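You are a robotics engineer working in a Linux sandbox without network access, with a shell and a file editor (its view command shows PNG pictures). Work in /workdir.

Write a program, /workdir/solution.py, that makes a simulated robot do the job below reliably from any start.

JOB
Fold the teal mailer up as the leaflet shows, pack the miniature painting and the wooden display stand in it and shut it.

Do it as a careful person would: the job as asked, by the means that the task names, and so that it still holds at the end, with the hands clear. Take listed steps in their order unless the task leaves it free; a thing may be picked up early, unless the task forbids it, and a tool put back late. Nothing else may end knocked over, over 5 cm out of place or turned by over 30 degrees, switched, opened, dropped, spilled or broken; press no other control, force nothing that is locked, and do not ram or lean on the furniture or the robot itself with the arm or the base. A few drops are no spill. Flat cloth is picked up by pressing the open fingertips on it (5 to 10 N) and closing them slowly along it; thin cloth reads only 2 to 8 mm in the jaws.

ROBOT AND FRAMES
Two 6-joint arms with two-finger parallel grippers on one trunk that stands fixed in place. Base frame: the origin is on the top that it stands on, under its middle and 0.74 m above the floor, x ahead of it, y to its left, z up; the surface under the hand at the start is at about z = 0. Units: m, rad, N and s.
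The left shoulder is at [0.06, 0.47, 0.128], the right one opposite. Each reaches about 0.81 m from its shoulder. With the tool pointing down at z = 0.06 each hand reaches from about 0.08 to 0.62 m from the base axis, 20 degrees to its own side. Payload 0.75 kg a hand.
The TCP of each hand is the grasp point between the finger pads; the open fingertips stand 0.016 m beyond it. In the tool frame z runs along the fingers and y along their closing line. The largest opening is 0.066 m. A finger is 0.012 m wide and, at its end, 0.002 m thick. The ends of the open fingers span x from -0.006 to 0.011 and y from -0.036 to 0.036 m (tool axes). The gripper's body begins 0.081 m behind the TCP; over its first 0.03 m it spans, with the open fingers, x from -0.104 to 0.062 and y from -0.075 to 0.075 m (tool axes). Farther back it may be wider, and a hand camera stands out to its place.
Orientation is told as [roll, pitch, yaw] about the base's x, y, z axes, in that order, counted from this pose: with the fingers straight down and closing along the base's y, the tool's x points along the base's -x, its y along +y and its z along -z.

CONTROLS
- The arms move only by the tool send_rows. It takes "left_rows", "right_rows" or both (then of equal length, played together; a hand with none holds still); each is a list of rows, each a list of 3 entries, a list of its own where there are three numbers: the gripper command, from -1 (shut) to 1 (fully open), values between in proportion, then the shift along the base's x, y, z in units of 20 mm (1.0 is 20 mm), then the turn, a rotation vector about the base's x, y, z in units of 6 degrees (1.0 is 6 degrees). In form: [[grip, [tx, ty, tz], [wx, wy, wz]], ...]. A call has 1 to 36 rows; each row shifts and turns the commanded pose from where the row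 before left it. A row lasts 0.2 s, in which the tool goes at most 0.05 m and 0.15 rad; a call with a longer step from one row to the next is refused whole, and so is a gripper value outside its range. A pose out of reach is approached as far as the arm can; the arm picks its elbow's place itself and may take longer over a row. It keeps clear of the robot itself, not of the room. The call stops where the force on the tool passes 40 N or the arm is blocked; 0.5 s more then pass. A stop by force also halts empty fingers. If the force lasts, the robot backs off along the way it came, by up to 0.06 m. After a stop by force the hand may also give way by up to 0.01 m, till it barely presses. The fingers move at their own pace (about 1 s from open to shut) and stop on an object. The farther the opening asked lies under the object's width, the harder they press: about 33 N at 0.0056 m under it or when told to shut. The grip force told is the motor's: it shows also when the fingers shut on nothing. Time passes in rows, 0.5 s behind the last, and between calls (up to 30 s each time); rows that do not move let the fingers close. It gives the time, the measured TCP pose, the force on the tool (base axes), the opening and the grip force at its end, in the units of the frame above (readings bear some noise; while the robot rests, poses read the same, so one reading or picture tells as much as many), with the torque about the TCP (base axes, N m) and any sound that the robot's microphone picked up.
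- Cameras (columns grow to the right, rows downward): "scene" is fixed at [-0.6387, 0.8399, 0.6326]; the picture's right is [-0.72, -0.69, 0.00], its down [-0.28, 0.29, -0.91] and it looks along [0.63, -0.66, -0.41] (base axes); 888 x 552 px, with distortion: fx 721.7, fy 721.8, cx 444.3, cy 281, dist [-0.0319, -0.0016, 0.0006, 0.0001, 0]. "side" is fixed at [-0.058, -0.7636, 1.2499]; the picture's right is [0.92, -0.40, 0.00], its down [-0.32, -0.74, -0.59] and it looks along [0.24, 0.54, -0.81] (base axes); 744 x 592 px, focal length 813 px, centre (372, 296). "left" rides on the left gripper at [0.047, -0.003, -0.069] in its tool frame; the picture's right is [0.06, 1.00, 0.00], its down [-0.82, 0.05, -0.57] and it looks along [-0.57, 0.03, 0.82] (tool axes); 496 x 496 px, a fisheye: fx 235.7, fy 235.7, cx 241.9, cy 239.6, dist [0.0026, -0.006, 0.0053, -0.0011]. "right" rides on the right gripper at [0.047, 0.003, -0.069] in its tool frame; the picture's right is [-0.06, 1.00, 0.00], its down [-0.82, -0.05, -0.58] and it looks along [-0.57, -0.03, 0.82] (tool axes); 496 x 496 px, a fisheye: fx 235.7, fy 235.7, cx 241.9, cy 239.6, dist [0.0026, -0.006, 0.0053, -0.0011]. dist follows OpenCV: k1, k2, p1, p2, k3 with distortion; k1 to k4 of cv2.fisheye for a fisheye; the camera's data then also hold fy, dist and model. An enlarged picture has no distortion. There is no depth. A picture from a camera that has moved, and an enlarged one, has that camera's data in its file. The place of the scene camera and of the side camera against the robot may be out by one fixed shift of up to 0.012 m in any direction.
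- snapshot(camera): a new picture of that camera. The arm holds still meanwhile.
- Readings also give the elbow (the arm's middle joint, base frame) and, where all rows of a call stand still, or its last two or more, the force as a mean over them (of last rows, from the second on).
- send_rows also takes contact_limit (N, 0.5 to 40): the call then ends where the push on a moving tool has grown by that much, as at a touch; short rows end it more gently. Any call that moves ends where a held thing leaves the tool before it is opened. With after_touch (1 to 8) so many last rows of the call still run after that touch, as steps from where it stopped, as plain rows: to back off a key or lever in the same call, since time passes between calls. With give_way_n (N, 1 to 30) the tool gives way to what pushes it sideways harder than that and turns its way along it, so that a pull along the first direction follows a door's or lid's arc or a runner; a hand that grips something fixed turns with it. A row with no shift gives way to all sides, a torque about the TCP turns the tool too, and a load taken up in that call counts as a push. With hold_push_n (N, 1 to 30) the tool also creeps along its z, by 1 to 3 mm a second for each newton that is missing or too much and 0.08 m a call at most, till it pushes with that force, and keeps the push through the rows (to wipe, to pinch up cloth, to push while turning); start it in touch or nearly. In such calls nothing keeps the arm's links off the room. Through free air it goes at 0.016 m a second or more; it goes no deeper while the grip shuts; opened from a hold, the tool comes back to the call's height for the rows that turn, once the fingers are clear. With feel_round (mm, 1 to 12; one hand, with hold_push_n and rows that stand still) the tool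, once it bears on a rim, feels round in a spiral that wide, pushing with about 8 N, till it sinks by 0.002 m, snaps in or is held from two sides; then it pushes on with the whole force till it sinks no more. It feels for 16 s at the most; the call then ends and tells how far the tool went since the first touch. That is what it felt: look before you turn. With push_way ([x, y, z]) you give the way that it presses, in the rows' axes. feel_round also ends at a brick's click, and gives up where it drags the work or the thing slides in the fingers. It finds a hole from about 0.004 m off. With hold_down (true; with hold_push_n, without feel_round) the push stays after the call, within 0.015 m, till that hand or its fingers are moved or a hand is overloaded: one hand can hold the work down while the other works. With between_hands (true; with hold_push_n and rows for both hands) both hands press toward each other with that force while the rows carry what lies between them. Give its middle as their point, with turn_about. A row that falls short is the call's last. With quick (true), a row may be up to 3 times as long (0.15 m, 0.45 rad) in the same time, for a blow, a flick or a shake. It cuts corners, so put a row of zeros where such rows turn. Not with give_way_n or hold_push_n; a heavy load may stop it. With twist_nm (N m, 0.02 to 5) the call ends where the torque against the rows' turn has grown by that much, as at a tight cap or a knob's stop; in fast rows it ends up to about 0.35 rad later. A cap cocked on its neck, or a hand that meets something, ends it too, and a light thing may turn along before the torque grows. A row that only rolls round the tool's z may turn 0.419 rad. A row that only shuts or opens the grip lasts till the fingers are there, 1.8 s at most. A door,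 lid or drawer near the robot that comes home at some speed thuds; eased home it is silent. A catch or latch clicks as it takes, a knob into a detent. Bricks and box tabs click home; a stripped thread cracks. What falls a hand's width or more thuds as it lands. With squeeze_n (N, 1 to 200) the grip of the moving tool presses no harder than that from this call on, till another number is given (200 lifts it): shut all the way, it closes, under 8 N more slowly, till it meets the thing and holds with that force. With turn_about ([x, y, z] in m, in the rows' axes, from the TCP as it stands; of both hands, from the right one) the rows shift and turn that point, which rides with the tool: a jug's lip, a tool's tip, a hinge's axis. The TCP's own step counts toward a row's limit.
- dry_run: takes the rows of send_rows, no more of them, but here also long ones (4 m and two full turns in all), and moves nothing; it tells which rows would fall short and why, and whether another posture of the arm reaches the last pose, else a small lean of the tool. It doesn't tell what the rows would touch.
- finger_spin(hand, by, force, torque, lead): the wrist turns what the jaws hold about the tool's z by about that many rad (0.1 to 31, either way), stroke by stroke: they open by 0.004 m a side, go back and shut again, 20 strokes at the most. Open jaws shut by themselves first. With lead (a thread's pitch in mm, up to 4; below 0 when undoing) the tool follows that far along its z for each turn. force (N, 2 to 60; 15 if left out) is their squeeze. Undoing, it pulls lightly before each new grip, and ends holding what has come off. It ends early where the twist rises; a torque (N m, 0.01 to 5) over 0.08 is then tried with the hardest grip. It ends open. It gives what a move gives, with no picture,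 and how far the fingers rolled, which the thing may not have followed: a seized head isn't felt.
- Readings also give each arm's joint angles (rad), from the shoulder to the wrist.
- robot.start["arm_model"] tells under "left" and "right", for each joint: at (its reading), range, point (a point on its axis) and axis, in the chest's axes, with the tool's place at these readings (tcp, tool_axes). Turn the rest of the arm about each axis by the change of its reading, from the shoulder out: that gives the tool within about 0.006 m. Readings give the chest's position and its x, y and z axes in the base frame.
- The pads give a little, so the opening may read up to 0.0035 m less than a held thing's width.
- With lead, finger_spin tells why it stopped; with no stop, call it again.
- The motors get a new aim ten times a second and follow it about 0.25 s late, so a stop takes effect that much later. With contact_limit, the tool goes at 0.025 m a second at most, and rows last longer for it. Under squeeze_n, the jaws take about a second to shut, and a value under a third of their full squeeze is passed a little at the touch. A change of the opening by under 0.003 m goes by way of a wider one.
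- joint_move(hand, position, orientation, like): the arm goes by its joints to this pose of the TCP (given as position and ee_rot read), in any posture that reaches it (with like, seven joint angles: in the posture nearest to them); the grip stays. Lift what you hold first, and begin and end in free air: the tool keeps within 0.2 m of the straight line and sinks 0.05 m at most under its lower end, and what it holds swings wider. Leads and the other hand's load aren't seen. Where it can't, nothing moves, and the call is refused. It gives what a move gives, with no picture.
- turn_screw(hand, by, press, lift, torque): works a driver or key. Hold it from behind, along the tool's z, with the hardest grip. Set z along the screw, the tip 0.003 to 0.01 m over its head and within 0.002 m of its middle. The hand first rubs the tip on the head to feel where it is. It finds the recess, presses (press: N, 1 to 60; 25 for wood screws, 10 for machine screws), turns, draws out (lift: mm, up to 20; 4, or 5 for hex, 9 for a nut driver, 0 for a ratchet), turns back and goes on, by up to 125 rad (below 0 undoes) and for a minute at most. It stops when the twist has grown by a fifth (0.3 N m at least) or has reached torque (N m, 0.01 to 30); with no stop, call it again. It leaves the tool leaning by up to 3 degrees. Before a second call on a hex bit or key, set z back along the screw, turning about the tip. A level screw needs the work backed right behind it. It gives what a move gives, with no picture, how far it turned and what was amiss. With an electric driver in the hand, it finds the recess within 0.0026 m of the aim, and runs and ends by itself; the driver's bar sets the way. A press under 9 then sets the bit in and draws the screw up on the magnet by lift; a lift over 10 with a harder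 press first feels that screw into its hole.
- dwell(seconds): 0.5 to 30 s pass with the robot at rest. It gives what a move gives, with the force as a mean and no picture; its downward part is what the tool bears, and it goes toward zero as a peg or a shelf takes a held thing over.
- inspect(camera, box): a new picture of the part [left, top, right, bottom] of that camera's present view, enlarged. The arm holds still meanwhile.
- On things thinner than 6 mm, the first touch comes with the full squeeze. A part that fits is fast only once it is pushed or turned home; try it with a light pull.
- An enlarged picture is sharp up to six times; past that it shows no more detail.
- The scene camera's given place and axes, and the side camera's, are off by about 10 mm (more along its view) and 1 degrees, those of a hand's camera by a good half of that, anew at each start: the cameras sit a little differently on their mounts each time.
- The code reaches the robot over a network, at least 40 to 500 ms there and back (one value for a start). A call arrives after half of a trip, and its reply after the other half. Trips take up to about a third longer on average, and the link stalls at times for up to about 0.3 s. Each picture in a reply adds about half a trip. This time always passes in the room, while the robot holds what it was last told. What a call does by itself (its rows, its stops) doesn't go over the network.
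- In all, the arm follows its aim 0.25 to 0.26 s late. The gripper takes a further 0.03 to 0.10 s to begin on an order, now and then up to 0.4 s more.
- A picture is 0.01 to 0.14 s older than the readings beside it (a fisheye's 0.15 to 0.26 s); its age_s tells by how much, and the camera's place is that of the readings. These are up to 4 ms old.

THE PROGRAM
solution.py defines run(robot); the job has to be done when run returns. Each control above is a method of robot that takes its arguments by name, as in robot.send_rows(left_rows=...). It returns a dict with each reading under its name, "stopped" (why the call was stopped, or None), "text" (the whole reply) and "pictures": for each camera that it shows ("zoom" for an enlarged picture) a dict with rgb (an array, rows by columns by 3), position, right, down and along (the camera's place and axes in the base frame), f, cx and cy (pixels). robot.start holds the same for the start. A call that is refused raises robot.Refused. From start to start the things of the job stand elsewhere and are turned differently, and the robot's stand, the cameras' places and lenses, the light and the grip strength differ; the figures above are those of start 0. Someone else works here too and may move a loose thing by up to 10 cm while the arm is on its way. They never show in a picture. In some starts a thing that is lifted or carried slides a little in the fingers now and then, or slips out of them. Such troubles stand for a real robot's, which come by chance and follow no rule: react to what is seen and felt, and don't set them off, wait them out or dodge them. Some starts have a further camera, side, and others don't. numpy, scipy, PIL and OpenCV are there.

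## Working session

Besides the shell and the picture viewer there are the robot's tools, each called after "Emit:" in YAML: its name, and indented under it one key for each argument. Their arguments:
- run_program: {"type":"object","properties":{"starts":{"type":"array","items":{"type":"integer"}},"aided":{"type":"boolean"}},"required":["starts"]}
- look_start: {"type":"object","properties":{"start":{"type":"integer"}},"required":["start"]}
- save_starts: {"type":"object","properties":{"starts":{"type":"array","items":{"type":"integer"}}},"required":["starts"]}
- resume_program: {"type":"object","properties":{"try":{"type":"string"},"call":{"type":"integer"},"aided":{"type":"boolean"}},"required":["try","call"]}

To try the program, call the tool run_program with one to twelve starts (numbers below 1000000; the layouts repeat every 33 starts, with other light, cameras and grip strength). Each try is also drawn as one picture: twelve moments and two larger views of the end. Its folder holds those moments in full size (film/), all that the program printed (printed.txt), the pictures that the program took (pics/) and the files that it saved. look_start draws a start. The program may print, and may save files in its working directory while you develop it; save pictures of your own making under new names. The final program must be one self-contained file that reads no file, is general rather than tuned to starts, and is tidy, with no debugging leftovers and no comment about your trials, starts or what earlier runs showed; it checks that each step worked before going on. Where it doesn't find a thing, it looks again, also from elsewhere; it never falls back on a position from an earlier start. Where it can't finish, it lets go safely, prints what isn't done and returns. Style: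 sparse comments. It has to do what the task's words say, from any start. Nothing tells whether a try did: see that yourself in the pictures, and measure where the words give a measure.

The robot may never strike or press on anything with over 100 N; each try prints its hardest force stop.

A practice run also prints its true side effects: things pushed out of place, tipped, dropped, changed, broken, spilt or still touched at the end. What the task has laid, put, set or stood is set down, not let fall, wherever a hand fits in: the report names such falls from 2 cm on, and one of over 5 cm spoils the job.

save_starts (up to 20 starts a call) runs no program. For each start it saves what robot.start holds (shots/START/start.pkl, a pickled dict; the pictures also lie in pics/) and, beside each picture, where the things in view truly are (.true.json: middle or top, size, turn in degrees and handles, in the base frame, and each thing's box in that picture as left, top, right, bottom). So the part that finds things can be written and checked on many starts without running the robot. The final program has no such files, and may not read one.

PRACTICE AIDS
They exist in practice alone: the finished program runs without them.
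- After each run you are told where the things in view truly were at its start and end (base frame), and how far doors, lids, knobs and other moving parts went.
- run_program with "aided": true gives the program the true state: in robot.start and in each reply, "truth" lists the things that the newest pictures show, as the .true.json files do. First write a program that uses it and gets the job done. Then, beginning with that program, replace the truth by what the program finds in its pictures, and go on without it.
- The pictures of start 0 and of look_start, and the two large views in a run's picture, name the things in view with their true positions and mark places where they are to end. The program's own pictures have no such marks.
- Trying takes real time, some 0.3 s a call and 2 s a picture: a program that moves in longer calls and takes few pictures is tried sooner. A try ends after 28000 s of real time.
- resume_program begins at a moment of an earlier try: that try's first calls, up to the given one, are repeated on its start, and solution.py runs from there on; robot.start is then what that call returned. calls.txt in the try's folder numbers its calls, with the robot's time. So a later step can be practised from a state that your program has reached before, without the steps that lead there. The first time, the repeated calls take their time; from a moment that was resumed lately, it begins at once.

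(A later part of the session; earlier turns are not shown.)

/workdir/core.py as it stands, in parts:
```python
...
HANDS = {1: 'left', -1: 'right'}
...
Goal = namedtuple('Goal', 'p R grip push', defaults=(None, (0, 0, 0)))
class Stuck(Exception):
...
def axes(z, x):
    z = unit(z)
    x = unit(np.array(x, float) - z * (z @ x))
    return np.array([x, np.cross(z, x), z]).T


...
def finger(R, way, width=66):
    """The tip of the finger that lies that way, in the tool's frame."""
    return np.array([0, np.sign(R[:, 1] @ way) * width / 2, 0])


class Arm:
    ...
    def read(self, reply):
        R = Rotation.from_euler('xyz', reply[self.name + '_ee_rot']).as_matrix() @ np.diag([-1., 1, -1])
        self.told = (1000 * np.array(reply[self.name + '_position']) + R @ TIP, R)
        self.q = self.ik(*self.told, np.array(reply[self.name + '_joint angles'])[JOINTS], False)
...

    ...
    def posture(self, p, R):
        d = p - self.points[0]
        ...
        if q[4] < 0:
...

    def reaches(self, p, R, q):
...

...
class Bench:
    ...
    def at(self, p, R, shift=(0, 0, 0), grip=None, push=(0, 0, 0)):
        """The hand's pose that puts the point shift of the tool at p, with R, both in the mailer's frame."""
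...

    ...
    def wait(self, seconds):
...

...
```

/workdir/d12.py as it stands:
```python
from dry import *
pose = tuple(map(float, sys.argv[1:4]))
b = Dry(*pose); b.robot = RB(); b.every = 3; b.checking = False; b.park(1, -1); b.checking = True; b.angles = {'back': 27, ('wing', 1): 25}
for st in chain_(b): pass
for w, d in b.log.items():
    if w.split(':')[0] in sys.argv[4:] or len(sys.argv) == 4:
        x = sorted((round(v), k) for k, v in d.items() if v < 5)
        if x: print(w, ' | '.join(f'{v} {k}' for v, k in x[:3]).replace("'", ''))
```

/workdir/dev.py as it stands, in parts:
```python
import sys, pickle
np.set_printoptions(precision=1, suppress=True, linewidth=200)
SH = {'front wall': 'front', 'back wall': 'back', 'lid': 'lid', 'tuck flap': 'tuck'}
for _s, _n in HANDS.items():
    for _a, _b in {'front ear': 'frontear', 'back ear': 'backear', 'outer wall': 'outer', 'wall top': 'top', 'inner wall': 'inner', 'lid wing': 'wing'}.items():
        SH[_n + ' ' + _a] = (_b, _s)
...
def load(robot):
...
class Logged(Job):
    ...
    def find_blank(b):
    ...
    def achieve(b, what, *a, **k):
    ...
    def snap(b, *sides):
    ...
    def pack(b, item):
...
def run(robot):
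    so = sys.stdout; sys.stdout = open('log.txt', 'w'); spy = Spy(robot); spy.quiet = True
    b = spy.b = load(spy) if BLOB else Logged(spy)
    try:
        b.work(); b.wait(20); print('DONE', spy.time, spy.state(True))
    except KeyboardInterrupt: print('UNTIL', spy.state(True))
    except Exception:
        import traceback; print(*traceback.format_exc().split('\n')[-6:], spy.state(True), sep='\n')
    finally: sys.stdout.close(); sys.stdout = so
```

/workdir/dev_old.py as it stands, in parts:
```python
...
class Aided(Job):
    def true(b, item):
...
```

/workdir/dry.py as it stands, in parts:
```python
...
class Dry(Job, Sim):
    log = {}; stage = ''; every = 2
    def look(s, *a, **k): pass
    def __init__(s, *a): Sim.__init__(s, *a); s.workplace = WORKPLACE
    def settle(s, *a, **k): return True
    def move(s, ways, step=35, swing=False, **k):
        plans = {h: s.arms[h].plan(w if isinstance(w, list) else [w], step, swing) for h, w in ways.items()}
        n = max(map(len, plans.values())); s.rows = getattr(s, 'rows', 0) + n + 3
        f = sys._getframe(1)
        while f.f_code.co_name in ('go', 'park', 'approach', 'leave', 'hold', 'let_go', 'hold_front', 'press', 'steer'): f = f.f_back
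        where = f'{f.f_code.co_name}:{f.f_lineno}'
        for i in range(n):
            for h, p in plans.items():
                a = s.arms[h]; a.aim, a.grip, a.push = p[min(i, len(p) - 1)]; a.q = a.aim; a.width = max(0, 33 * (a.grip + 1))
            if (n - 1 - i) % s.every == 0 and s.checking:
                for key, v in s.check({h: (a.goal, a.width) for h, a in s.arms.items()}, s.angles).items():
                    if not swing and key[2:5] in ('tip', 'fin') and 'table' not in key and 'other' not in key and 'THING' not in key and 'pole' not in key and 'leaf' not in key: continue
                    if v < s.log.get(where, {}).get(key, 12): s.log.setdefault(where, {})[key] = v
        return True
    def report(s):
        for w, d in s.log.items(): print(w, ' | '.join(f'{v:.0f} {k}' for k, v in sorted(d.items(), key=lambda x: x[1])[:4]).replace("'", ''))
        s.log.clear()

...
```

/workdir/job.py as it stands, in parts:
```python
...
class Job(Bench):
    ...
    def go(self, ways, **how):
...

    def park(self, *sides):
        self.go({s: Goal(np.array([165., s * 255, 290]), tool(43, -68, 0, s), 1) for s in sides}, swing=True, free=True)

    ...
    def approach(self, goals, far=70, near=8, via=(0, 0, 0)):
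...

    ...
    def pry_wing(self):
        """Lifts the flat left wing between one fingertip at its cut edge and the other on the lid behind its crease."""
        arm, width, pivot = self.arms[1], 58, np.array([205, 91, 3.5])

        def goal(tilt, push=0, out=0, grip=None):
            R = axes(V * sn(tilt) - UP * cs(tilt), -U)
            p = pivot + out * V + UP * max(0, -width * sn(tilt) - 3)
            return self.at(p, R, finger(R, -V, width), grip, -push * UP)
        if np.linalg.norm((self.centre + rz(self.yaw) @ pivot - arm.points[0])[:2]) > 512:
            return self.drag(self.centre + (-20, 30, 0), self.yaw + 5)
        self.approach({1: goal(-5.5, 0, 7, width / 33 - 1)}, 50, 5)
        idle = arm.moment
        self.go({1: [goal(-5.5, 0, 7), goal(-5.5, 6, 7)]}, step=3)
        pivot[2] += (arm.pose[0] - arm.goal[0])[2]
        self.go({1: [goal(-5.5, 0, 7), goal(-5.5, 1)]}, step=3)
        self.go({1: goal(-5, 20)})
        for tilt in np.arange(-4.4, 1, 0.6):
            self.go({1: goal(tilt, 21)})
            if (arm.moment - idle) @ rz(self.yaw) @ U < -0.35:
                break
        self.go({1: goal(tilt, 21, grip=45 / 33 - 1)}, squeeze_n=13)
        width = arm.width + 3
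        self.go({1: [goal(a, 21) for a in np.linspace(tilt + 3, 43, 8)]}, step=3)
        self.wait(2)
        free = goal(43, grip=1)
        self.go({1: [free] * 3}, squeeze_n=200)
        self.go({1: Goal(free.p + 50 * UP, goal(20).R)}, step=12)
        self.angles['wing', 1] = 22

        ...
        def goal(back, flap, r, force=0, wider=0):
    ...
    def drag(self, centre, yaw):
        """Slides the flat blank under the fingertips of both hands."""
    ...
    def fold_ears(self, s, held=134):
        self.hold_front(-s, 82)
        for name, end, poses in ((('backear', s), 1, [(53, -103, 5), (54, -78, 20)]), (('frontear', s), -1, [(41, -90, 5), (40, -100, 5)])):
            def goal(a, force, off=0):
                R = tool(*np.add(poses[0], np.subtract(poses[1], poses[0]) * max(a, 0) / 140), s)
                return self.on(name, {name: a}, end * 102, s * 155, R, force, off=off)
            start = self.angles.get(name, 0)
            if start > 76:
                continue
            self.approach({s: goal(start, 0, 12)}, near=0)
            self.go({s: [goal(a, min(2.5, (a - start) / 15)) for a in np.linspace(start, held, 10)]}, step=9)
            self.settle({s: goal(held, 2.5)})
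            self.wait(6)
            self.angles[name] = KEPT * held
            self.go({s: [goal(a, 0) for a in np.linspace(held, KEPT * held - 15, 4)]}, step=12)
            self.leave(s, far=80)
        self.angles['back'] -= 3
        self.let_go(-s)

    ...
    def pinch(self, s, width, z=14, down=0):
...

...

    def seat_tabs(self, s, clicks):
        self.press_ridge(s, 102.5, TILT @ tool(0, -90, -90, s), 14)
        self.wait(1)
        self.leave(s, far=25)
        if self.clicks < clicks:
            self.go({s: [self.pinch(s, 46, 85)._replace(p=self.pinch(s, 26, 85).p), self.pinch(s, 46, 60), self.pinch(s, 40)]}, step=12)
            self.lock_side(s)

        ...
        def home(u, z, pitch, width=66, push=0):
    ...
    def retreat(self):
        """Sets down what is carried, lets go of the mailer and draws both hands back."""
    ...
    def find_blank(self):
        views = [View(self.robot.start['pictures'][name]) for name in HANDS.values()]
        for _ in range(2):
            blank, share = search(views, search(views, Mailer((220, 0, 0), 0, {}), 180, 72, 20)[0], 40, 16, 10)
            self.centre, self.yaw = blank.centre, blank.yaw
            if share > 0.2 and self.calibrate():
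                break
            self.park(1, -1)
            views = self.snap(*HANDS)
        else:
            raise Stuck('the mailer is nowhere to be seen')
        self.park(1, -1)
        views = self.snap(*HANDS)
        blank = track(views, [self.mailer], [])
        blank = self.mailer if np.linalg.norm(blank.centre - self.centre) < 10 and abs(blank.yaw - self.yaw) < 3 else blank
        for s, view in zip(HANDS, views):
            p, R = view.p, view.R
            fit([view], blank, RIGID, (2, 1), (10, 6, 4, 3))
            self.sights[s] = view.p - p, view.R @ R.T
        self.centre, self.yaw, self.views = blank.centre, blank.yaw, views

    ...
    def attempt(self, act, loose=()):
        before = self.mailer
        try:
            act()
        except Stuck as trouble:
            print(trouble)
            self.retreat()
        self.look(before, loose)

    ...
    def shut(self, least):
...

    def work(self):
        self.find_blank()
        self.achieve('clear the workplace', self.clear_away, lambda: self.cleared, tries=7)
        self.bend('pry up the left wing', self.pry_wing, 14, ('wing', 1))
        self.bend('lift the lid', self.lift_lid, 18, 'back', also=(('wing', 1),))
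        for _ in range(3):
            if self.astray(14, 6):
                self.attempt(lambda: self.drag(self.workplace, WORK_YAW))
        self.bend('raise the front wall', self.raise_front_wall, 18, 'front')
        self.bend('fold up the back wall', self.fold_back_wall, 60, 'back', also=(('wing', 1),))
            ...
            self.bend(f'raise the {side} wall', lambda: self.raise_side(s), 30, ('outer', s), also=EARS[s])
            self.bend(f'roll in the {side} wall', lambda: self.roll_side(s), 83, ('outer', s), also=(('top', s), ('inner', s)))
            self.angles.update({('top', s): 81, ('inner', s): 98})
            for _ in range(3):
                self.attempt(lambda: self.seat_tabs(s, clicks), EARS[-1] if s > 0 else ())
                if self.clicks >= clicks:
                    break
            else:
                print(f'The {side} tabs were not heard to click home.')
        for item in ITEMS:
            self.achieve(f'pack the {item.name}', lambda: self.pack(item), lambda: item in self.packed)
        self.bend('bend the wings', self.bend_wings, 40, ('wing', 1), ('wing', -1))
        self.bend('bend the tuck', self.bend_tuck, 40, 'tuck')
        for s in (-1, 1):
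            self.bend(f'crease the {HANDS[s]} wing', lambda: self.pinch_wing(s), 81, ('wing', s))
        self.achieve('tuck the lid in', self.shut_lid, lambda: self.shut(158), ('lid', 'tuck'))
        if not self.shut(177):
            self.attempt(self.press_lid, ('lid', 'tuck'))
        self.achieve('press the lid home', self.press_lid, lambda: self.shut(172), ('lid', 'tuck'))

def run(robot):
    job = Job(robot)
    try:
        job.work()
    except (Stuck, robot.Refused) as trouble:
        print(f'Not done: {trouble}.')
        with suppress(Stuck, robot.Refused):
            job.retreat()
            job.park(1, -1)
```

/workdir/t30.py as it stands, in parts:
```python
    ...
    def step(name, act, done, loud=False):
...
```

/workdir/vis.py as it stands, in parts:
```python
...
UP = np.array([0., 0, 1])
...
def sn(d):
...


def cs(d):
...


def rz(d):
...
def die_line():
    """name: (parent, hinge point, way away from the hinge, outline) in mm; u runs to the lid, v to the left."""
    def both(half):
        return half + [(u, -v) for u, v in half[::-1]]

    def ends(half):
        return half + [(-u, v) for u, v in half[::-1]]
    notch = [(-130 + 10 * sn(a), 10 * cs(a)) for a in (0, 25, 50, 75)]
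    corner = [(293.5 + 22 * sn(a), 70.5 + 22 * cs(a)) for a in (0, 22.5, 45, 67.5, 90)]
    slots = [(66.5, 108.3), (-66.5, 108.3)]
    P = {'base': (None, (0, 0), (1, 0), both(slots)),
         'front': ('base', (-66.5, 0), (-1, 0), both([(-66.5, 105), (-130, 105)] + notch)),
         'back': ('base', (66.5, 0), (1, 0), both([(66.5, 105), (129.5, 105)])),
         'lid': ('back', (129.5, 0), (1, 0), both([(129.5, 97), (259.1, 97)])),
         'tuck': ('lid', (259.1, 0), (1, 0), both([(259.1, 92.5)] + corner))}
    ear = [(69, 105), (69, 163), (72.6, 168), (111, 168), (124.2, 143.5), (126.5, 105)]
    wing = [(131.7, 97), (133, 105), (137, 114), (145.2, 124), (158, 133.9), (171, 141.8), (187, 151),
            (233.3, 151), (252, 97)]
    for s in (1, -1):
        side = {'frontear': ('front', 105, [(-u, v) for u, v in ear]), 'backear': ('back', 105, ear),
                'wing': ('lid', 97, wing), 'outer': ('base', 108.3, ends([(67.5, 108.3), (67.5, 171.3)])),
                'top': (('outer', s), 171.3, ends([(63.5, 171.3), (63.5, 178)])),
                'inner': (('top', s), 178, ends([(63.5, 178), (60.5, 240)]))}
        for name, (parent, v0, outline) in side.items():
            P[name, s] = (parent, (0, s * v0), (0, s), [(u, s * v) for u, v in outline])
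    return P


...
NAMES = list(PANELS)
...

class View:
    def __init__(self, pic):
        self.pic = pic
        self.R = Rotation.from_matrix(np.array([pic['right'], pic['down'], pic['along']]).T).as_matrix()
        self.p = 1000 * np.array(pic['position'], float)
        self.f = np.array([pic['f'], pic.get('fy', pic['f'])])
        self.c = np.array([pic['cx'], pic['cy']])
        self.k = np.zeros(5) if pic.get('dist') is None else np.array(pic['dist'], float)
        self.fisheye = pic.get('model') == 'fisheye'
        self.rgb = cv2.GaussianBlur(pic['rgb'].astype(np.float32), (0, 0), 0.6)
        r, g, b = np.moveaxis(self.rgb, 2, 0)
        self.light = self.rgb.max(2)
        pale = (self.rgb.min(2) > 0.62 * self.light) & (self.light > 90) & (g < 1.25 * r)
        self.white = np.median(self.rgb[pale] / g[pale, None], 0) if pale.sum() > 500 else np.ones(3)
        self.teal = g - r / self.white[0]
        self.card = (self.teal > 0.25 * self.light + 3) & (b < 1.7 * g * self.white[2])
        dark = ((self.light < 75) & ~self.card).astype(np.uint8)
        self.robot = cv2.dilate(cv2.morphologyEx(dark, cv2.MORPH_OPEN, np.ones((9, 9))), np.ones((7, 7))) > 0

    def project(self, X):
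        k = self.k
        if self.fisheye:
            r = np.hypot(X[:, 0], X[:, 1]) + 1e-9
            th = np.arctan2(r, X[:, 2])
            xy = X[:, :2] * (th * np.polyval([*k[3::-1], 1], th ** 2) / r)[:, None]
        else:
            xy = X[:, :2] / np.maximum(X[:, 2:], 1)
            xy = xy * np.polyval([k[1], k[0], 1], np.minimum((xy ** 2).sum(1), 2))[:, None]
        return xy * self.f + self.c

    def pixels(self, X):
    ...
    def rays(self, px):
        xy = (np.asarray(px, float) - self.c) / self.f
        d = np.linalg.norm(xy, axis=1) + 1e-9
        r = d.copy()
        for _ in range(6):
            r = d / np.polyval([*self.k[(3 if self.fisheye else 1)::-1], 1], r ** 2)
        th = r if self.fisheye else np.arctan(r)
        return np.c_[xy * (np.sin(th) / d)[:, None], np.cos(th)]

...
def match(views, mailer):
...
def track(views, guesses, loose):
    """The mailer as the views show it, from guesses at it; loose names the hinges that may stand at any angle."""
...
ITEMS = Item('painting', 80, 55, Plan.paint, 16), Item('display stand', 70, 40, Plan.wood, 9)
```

```bash
cd /workdir; grep -E '^> fold up the front' runs/084_*/log.txt runs/083_*/log.txt runs/081_*/log.txt | cut -c1-130; python3 - <<'P'
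s=open('job.py').read()
def rep(a,b,n=1):
    global s
    assert s.count(a)==n,(a,s.count(a))
    s=s.replace(a,b)
rep("""        if np.linalg.norm((self.centre + rz(self.yaw) @ pivot - arm.points[0])[:2]) > 512:
            return self.drag(self.centre + (-20, 30, 0), self.yaw + 5)
""","""        p, R = goal(45)[:2]
        if not arm.reaches(p, R, arm.posture(p, R)):
            return self.drag(self.centre + (-5, 40, 0), self.yaw)
""")
rep("self.approach({s: goal(start, 0, 12)}, near=0)","self.approach({s: goal(start, 0, 18)}, near=0, via=(15 * end, 0, 0))")
open('job.py','w').write(s)
P
cat > d25.py <<'P'
from dry import *
import json,glob
P=[]
for f in sorted(glob.glob('shots/*/pics/*scene.true.json'))[:60]:
    T=json.load(open(f)); T=T['things'] if isinstance(T,dict) and 'things' in T else T
    m=[t for t in T if t['name']=='teal mailer']
    if m: P.append((round(m[0]['centre'][0]*1000),round(m[0]['centre'][1]*1000),round((m[0]['yaw']+270)%360-180)))
P=sorted(set(P)); print(len(P))
def best(pose):
    b=Dry(*pose); a=b.arms[1]
    for tilt in range(60,30,-1):
        R = axes(V * sn(tilt) - UP * cs(tilt), -U); g = b.at((205, 91, 3.5), R, finger(R, -V, 58))
        if a.reaches(g.p,g.R,a.posture(g.p,g.R)): return tilt
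for p in P:
    t=best(p)
    if not t or t<52: print(p,t,[best((p[0]+dx,p[1]+dy,p[2]+da)) for dx,dy,da in ((-5,40,0),(-20,30,0),(-20,30,5),(-20,30,-5),(0,40,5),(-30,0,0))])
print(best((194,-9,2)),best((193,-48,13)),best((193,-62,13)))
P
python3 d25.py
```

```text
runs/084_start190/log.txt:> fold up the front wall @186 F=89 lfe=-21 rfe=-21 M=245,10,2,-4,t0   
runs/084_start193/log.txt:> fold up the front wall @138 F=87 lfe=-15 rfe=-15 M=243,48,2,-7,t0   
runs/084_start194/log.txt:> fold up the front wall @180 F=88 lfe=-21 rfe=-21 M=240,13,2,0,t0   
runs/084_start195/log.txt:> fold up the front wall @166 F=88 lfe=-20 rfe=-20   
runs/084_start223/log.txt:> fold up the front wall @151 F=88 B=69 lfe=-20 rfe=-20 M=248,10,2,-4,t0   
runs/084_start226/log.txt:> fold up the front wall @150 F=88 lfe=-18 rfe=-18 M=250,43,2,-4,t0   
runs/084_start227/log.txt:> fold up the front wall @242 F=88 lfe=-21 rfe=-21   
runs/084_start228/log.txt:> fold up the front wall @166 F=88 lfe=-20 rfe=-20 M=237,13,2,3,t0   
runs/083_start165/log.txt:> fold up the front wall @138 F=88 B=70 lfe=-19 rfe=-19 M=238,44,2,-4,t0   
runs/083_start173/log.txt:> fold up the front wall @154 F=89 lfe=-28 rfe=-28 M=254,-3,2,4,t0   
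runs/083_start188/log.txt:> fold up the front wall @156 F=88 lfe=-19 rfe=-19 M=243,44,2,-2,t0   
runs/083_start189/log.txt:> fold up the front wall @165 F=89 lfe=-21 rfe=-21   
runs/083_start191/log.txt:> fold up the front wall @151 F=87 lfe=-20 rfe=-20 M=248,47,2,-3,t0   
runs/083_start192/log.txt:> fold up the front wall @179 F=89 B=71 lfe=-23 rfe=-23 M=242,11,2,0,t0   
runs/083_start196/log.txt:> fold up the front wall @177 F=88 B=70 lfe=-18 rfe=-18 M=246,35,2,-1,t0   
runs/083_start197/log.txt:> fold up the front wall @176 F=87 lfe=-25 rfe=-25 M=239,40,2,-8,t0   
runs/081_start132/log.txt:> fold up the front wall @140 F=88 lfe=-18 rfe=-18 M=236,46,2,-2,t0   
runs/081_start135/log.txt:> fold up the front wall @166 F=88 B=70 lfe=-22 rfe=-22 M=242,46,2,0,t0   
runs/081_start139/log.txt:> fold up the front wall @151 F=89 B=72 lfe=-22 rfe=-22   
runs/081_start140/log.txt:> fold up the front wall @168 F=90 lfe=-26 rfe=-26   
runs/081_start141/log.txt:> fold up the front wall @154 F=89 lfe=-21 rfe=-21 M=235,16,2,1,t0   
runs/081_start143/log.txt:> fold up the front wall @155 F=89 lfe=-23 rfe=-23 M=240,5,2,0,t0   
runs/081_start144/log.txt:> fold up the front wall @168 F=87 lfe=-14 rfe=-14 M=242,53,2,-3,t0   
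runs/081_start146/log.txt:> fold up the front wall @138 F=86 B=70 lfe=-15 lw=27 rfe=-15 M=246,25,2,-2,t0   
runs/081_start148/log.txt:> fold up the front wall @195 F=88 lfe=-18 rfe=-18 M=244,11,2,4,t0   
runs/081_start149/log.txt:> fold up the front wall @168 F=88 lfe=-20 rfe=-20   
runs/081_start150/log.txt:> fold up the front wall @162 F=89 lfe=-20 rfe=-20   
runs/081_start154/log.txt:> fold up the front wall @141 F=88 lfe=-22 rfe=-22 M=235,8,2,-5,t0   
33
(147, -36, -5) 31 [50, 46, 49, 40, 48, 36]
(158, 3, -3) 47 [57, 57, 60, 59, 60, 54]
(170, -38, 16) 48 [60, 60, 60, 55, 60, 54]
(195, 59, -14) 48 [60, 60, 60, 60, 60, 54]
(196, -67, 21) 45 [53, 53, 59, 48, 57, 46]
(205, -72, 10) None [39, 39, 46, 36, 42, 32]
(205, -34, -2) 31 [38, 38, 43, 32, 44, None]
38 40 37
```

```bash
cd /workdir; sed -i 's/return self.drag(self.centre + (-5, 40, 0), self.yaw)/return self.drag((self.centre + (160, 40, 0)) \/ 2, self.yaw + 7)/' job.py; cat >> d25.py <<'P'
for p in P:
    t=best(p)
    if not t or t<52: print(p, best(((p[0]+160)/2+8,(p[1]+40)/2-5,p[2]+6)))
P
python3 d25.py | tail -7; for p in "240 14 -4" "232 0 4" "250 48 -8" "228 45 -8"; do python3 d12.py $p fold_ears; echo; done
```

```text
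(147, -36, -5) 47
(158, 3, -3) 52
(170, -38, 16) 60
(195, 59, -14) 49
(196, -67, 21) 60
(205, -72, 10) 49
(205, -34, -2) 44



Traceback (most recent call last):
  File "/workdir/d12.py", line 4, in <module>
    for st in chain_(b): pass
              ~~~~~~^^^
  File "/workdir/dry.py", line 51, in chain_
    for st in steps(): b.park(1, -1); yield st
              ~~~~~^^
  File "/workdir/dry.py", line 40, in steps
    yield 'back'; b.fold_back_wall(); A['back'] = 70
                  ~~~~~~~~~~~~~~~~^^
  File "/workdir/job.py", line 159, in fold_back_wall
    self.hold({-1: (-54, -60 - 0.6 * self.centre[1], tool(47, 23 + 4 * self.retries - self.yaw, -96))}, 25, **way)
                                                                       ^^^^^^^^^^^^
AttributeError: 'Dry' object has no attribute 'retries'
Traceback (most recent call last):
  File "/workdir/d12.py", line 4, in <module>
    for st in chain_(b): pass
              ~~~~~~^^^
  File "/workdir/dry.py", line 51, in chain_
    for st in steps(): b.park(1, -1); yield st
              ~~~~~^^
  File "/workdir/dry.py", line 40, in steps
    yield 'back'; b.fold_back_wall(); A['back'] = 70
                  ~~~~~~~~~~~~~~~~^^
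  File "/workdir/job.py", line 159, in fold_back_wall
    self.hold({-1: (-54, -60 - 0.6 * self.centre[1], tool(47, 23 + 4 * self.retries - self.yaw, -96))}, 25, **way)
                                                                       ^^^^^^^^^^^^
AttributeError: 'Dry' object has no attribute 'retries'
Traceback (most recent call last):
  File "/workdir/d12.py", line 4, in <module>
    for st in chain_(b): pass
              ~~~~~~^^^
  File "/workdir/dry.py", line 51, in chain_
    for st in steps(): b.park(1, -1); yield st
              ~~~~~^^
  File "/workdir/dry.py", line 40, in steps
    yield 'back'; b.fold_back_wall(); A['back'] = 70
                  ~~~~~~~~~~~~~~~~^^
  File "/workdir/job.py", line 159, in fold_back_wall
    self.hold({-1: (-54, -60 - 0.6 * self.centre[1], tool(47, 23 + 4 * self.retries - self.yaw, -96))}, 25, **way)
                                                                       ^^^^^^^^^^^^
AttributeError: 'Dry' object has no attribute 'retries'
Traceback (most recent call last):
  File "/workdir/d12.py", line 4, in <module>
    for st in chain_(b): pass
              ~~~~~~^^^
  File "/workdir/dry.py", line 51, in chain_
    for st in steps(): b.park(1, -1); yield st
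              ~~~~~^^
  File "/workdir/dry.py", line 40, in steps
    yield 'back'; b.fold_back_wall(); A['back'] = 70
                  ~~~~~~~~~~~~~~~~^^
  File "/workdir/job.py", line 159, in fold_back_wall
    self.hold({-1: (-54, -60 - 0.6 * self.centre[1], tool(47, 23 + 4 * self.retries - self.yaw, -96))}, 25, **way)
                                                                       ^^^^^^^^^^^^
AttributeError: 'Dry' object has no attribute 'retries'
```

```bash
cd /workdir; cp vis.py vis_old2.py; cp core.py core_old3.py; cp job.py job_old6.py; sed -i "s/    log = {}; stage = ''; every = 2/    log = {}; stage = ''; every = 2; retries = 0/" dry.py; sed -i 's/(self.centre + (160, 40, 0)) \/ 2, self.yaw + 7/(self.centre + (140, 50, 0)) \/ 2, self.yaw + 8/' job.py; for p in "240 14 -4" "232 0 4" "250 48 -8" "228 45 -8"; do python3 d12.py $p fold_ears fold_back_wall swing_lid; echo; done; ls runs/084_start190 runs/084_start190/film | head -40; grep -l "View(" r2.py sim.py d22.py; cat r2.py
```

```text
swing_lid:114 -2 R fin-1 front | 0 R fin-1 (frontear, -1)
fold_ears:208 -1 L tip-1 front | -1 R tip+1 front | 3 R joint
fold_ears:209 -1 L rail (wing, 1) | 3 R joint | 3 R rail (wing, -1)
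fold_ears:213 -1 L rail (wing, 1) | 3 R rail (wing, -1)

swing_lid:114 -2 R fin-1 front | -1 R fin-1 (frontear, -1)
fold_ears:208 -9 R rail leaf | -1 L tip-1 front | -1 R tip-1 front
fold_ears:209 -1 L rail (wing, 1) | 3 L joint | 3 R rail (wing, -1)
fold_ears:213 -1 L rail (wing, 1) | 3 R rail (wing, -1)

swing_lid:114 -1 R fin-1 (frontear, -1) | -1 R fin-1 front
fold_ears:208 -1 L tip-1 front | -1 R tip-1 front | 3 R joint
fold_ears:209 -1 L rail (wing, 1) | 3 R joint | 3 R rail (wing, -1)
fold_ears:213 -1 L rail (wing, 1) | 3 R rail (wing, -1)

fold_back_wall:159 -2 R fish pole
swing_lid:114 -2 R fin-1 front | -1 R fin-1 (frontear, -1) | 0 R fish pole
swing_lid:115 0 R fish pole
swing_lid:120 0 R fish pole
swing_lid:121 0 R fish pole
fold_back_wall:161 -1 R fish pole
fold_ears:208 -1 L tip-1 front | -1 R tip-1 front | 3 R joint
fold_ears:209 -1 L rail (wing, 1) | 1 R joint | 3 R rail (wing, -1)
fold_ears:213 -1 L rail (wing, 1) | 1 R joint | 3 R rail (wing, -1)
fold_ears:214 3 R joint
fold_ears:216 3 R joint

runs/084_start190:
calls.txt
film
film.png
log.txt
pics
printed.txt
rec.pkl
s103.pkl
s119.pkl
s134.pkl
s150.pkl
s167.pkl
s186.pkl
s213.pkl
s24.pkl
s242.pkl
s257.pkl
s284.pkl
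s295.pkl
s310.pkl
s335.pkl
s346.pkl
s35.pkl
s377.pkl
s408.pkl
s421.pkl
s439.pkl
s455.pkl
s471.pkl
s49.pkl
s491.pkl
s67.pkl
s84.pkl
solution.py

runs/084_start190/film:
00_0s.png
01_48s.png
02_95s.png
r2.py
from rec import *
import sys
np.set_printoptions(precision=1, suppress=True, linewidth=200)
def views(r):
    V = []
    for png, pic, p, R in r['views']:
        v = View(dict(pic, rgb=cv2.imdecode(png, 1))); v.p, v.R = p, R; V.append(v)
    return V
def truth(r):
    T = r['T']; m = T['teal mailer']; d = r['d']
    return Mailer(np.array([*m['centre'][:2], 0]) * 1000 + [*d[:2], 0], (m['yaw'] + 270) % 360 - 180 + d[2], {v: T.get('teal mailer ' + k, {'now': 0})['now'] for k, v in SH.items()})
def looks(d): return [r for r in recs(d) if r['kind'] == 'look']
def at(d, call): return min(looks(d), key=lambda r: abs(r['call'] - call))
def crop(v, m, k=3, half=100, marks=True):
    c = v.pixels(m.centre + np.array([[20, 0, 60.]]))[0].round().astype(int)
    im = cv2.copyMakeBorder(v.pic['rgb'], half, half, half, half, 0)[c[1]:c[1] + 2 * half, c[0]:c[0] + 2 * half]
    im = cv2.resize(im, None, fx=k, fy=k, interpolation=cv2.INTER_CUBIC)
    e = Edges(v, m); d, f = e.find(2.5); ok = f & (abs(d) < 1.5)
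    for q, o, en in zip((e.px - c + half + .5) * k - .5, ok, e.ends) if marks else (): cv2.circle(im, tuple(q.round().astype(int)), 1, ((255, 255, 0) if en else (0, 255, 255)) if o else (255, 0, 0) if en else (255, 0, 255), -1)
    return im[::-1, ::-1]
if __name__ == '__main__':
    r = at(sys.argv[1], int(sys.argv[2])); V = views(r); ms = [Mailer(*r['found']), fit(views(r), truth(r), [5, 5, 2] + [0] * len(NAMES), (.01, .01), (6, 4, 3))[0]]
    print(r['name'], r['call'], [round(likeness(V, m)) for m in ms], [round(match(V, m), 2) for m in ms])
    cv2.imwrite('/tmp/a.png', np.vstack([np.hstack([crop(v, m, 3, 80) for m in ms] + [crop(v, ms[0], 3, 80, False)]) for v in V])[..., ::-1])
```

```bash
cd /workdir; python3 - <<'P'
import re
def edit(f, pairs):
    s=open(f).read()
    for a,b in pairs:
        assert s.count(a)==1,(a,s.count(a))
        s=s.replace(a,b)
    open(f,'w').write(s)
edit('job.py',[
("self.approach({s: goal(start, 0, 18)}, near=0, via=(15 * end, 0, 0))","self.approach({s: goal(start, 0, 15 - 3 * end)}, near=0, via=(min(0, 15 * end), 0, 0))"),
("""    def park(self, *sides):
        self.go({s: Goal(np.array([165., s * 255, 290])""","""    def park(self, *sides, x=165.):
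        self.go({s: Goal(np.array([x, s * 255, 290])"""),
("""            self.park(1, -1)
            views = self.snap(*HANDS)
        else:""","""            self.park(1, -1, x=x)
            views = self.snap(*HANDS)
        else:"""),
("""        for _ in range(2):
            blank, share""","""        for x in (165, 250, 165):
            blank, share"""),
('''        self.park(1, -1)
        self.views = self.snap(*HANDS)
        for view, (shift, turn) in zip(self.views, self.sights.values()):
            view.p, view.R = view.p + shift, turn @ view.R
        mailer = track(self.views, [self.mailer, before], loose)
        if match(self.views, mailer) < 0.65:
            mailer = track(self.views, [mailer, self.mailer, before], [h for h in NAMES[1:] if h in loose or h[0] not in ('top', 'inner')])
        if match(self.views, mailer) < 0.45:
            raise Stuck('the mailer does not look as it should')
        self.centre, self.yaw, self.angles = mailer.centre, mailer.yaw, mailer.angles
''','''        for x in (165, 120, 210):
            self.park(1, -1, x=x)
            self.views = self.snap(*HANDS)
            for view, (shift, turn) in zip(self.views, self.sights.values()):
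                view.p, view.R = view.p + shift, turn @ view.R
            mailer = track(self.views, [self.mailer, before], loose)
            if match(self.views, mailer) < 0.65:
                every = [h for h in NAMES[1:] if h in loose or h[0] not in ('top', 'inner')]
                mailer = track(self.views, [mailer, self.mailer, before], every)
            if match(self.views, mailer) > 0.45:
                self.centre, self.yaw, self.angles = mailer.centre, mailer.yaw, mailer.angles
                return
        raise Stuck('the mailer does not look as it should')
'''),
("""        except Stuck as trouble:
            print(trouble)""","""        except (Stuck, self.robot.Refused) as trouble:
            print(f'Backing off: {trouble}.')"""),
("""            self.go({s: [self.pinch(s, 46, 85)._replace(p=self.pinch(s, 26, 85).p), self.pinch(s, 46, 60), self.pinch(s, 40)]}, step=12)
""","""            self.go({s: [self.pinch(s, 26, 85)._replace(grip=0.4), self.pinch(s, 46, 60), self.pinch(s, 40)]}, step=12)
"""),
("""    def seat_tabs(self, s, clicks):
""",'''    def seat_tabs(self, s, clicks):
        """Presses the side wall down, and pinches it again where fewer clicks than these have been heard."""
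'''),
("""    def work(self):
        self.find_blank()""","""    def erect(self):
        self.find_blank()"""),
("""                print(f'The {side} tabs were not heard to click home.')
        for item in ITEMS:
            self.achieve(f'pack the {item.name}', lambda: self.pack(item), lambda: item in self.packed)
""","""                print(f'The {side} tabs were not heard to click home, but the wall stands.')

    def fill(self):
        for item in ITEMS:
            self.achieve(f'pack the {item.name}', lambda: self.pack(item), lambda: item in self.packed)

    def close(self):
"""),
("""    try:
        job.work()
    except (Stuck, robot.Refused) as trouble:
        print(f'Not done: {trouble}.')
        with suppress(Stuck, robot.Refused):
            job.retreat()
            job.park(1, -1)
""","""    left = {'folding the mailer up': job.erect, 'packing it': job.fill, 'shutting it': job.close}
    try:
        for name in list(left):
            left[name]()
            del left[name]
        print('The mailer is folded up, packed and shut.')
    except (Stuck, robot.Refused, ValueError) as trouble:
        print(f'Not done: {", ".join(left)}; {trouble}.')
        with suppress(Stuck, robot.Refused):
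            job.retreat()
            job.park(1, -1)
"""),
])
edit('dev.py',[("b.work(); b.wait(20)","b.erect(); b.fill(); b.close(); b.wait(20)")])
edit('vis.py',[
("""class View:
""",'''class View:
    """A hand camera's fisheye picture."""

'''),
("""        self.k = np.zeros(5) if pic.get('dist') is None else np.array(pic['dist'], float)
        self.fisheye = pic.get('model') == 'fisheye'
""","""        self.lens = [*np.array(pic['dist'], float)[3::-1], 1]
"""),
("""        k = self.k
        if self.fisheye:
            r = np.hypot(X[:, 0], X[:, 1]) + 1e-9
            th = np.arctan2(r, X[:, 2])
            xy = X[:, :2] * (th * np.polyval([*k[3::-1], 1], th ** 2) / r)[:, None]
        else:
            xy = X[:, :2] / np.maximum(X[:, 2:], 1)
            xy = xy * np.polyval([k[1], k[0], 1], np.minimum((xy ** 2).sum(1), 2))[:, None]
        return xy * self.f + self.c
""","""        r = np.hypot(X[:, 0], X[:, 1]) + 1e-9
        th = np.arctan2(r, X[:, 2])
        return X[:, :2] * (th * np.polyval(self.lens, th ** 2) / r)[:, None] * self.f + self.c
"""),
("""        d = np.linalg.norm(xy, axis=1) + 1e-9
        r = d.copy()
        for _ in range(6):
            r = d / np.polyval([*self.k[(3 if self.fisheye else 1)::-1], 1], r ** 2)
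        th = r if self.fisheye else np.arctan(r)
""","""        th = d = np.linalg.norm(xy, axis=1) + 1e-9
        for _ in range(6):
            th = d / np.polyval(self.lens, th ** 2)
"""),
("""        self.pic = pic
""",""),
("""    slots = [(66.5, 108.3), (-66.5, 108.3)]
    P = {'base': (None, (0, 0), (1, 0), both(slots)),""","""    P = {'base': (None, (0, 0), (1, 0), both([(66.5, 108.3), (-66.5, 108.3)])),"""),
])
edit('dev.py',[("import sys, pickle\n","import sys, pickle\n_vi = View.__init__\ndef _vj(s, pic): _vi(s, pic); s.pic = pic\nView.__init__ = _vj\n")])
P
cat rec.py | head -20; for p in "232 0 4"; do python3 d12.py $p fold_ears; echo; done; python3 - <<'P'
import glob,json
ms=set()
for f in glob.glob('/workdir/shots/*/pics/*left.json')+glob.glob('/workdir/shots/*/pics/*right.json'):
    j=json.load(open(f)); ms.add((j.get('model'),len(j.get('dist') or [])))
print(ms)
P
```

```text
import pickle, cv2, numpy as np
from job import *
SH = {'front wall': 'front', 'back wall': 'back', 'lid': 'lid', 'tuck flap': 'tuck'}
for _s, _n in HANDS.items():
    for _a, _b in {'front ear': 'frontear', 'back ear': 'backear', 'outer wall': 'outer', 'wall top': 'top', 'inner wall': 'inner', 'lid wing': 'wing'}.items():
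        SH[_n + ' ' + _a] = (_b, _s)
def short(k):
    return {'front': 'F', 'back': 'B', 'lid': 'Lid', 'tuck': 'T'}[k] if isinstance(k, str) else 'lr'[k[1] < 0] + {'frontear': 'fe', 'backear': 'be', 'outer': 'o', 'top': 't', 'inner': 'i', 'wing': 'w'}[k[0]]
def recs(d): return pickle.load(open(f'runs/{d}/rec.pkl','rb'))
def view(r,s):
    png,pic,cam=r[s]; v=View(dict(pic,rgb=cv2.imdecode(png,1))); v.p,v.R=cam; return v
def truth(r):
    T=r['T']; m=T['teal mailer']
    return np.array([*m['centre'][:2],0])*1000+r['dc'], (m['yaw']+270)%360-180+r['dy'], {v:T.get('teal mailer '+k,{'now':0})['now'] for k,v in SH.items()}
fold_ears:208 -1 L tip-1 front | -1 R tip-1 front | 3 L joint
fold_ears:209 -1 L rail (wing, 1) | 3 L joint | 3 R rail (wing, -1)
fold_ears:213 -1 L rail (wing, 1) | 3 R rail (wing, -1)

{('fisheye', 4)}
```

```bash
cd /workdir; cat >> rec.py <<'P'
_vi = View.__init__
def _vj(s, pic): _vi(s, pic); s.pic = pic
View.__init__ = _vj
P
cat > final.py <<'P'
import re
HEAD = '''"""Folds a roll-end mailer up, packs a painting and its stand in it and shuts it.

The hand cameras fit a model of the card to what they see before and after every step. Lengths are in mm and angles in
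degrees, but for joint angles and rotation vectors. Sides are 1 (left) and -1 (right).
"""
import copy
import re
from collections import namedtuple
from contextlib import suppress
from functools import cached_property

import cv2
import numpy as np
from scipy.ndimage import map_coordinates
from scipy.optimize import least_squares
from scipy.spatial.transform import Rotation

'''
parts = [re.sub(r'(?m)^(from \S+ import .*|import \S+)\n', '', open(f).read()).strip() for f in ('vis.py', 'tips.py', 'core.py', 'job.py')]
src = HEAD + '\n\n\n'.join(parts) + '\n'
compile(src, 's', 'exec')
open('solution.py', 'w').write(src)
P
python3 final.py; wc solution.py; awk '{ if (length($0)>140) print FILENAME": "FNR": "length($0) }' solution.py; python3 -m pyflakes solution.py 2>&1 | head; python3 - <<'P'
import ast,re,collections
s=open('/workdir/solution.py').read()
t=ast.parse(s)
names=[n.name for n in ast.walk(t) if isinstance(n,(ast.FunctionDef,ast.ClassDef))]+[x.id for n in t.body if isinstance(n,ast.Assign) for x in ast.walk(n) if isinstance(x,ast.Name) and isinstance(x.ctx,ast.Store)]+[x.attr for x in ast.walk(t) if isinstance(x,ast.Attribute) and isinstance(x.ctx,ast.Store)]
print([n for n in set(names) if len(re.findall(r'\b'+n+r'\b',s))<2])
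P
```

```text
 1415  9448 71789 solution.py
python3.13: No module named pyflakes
['run']
```

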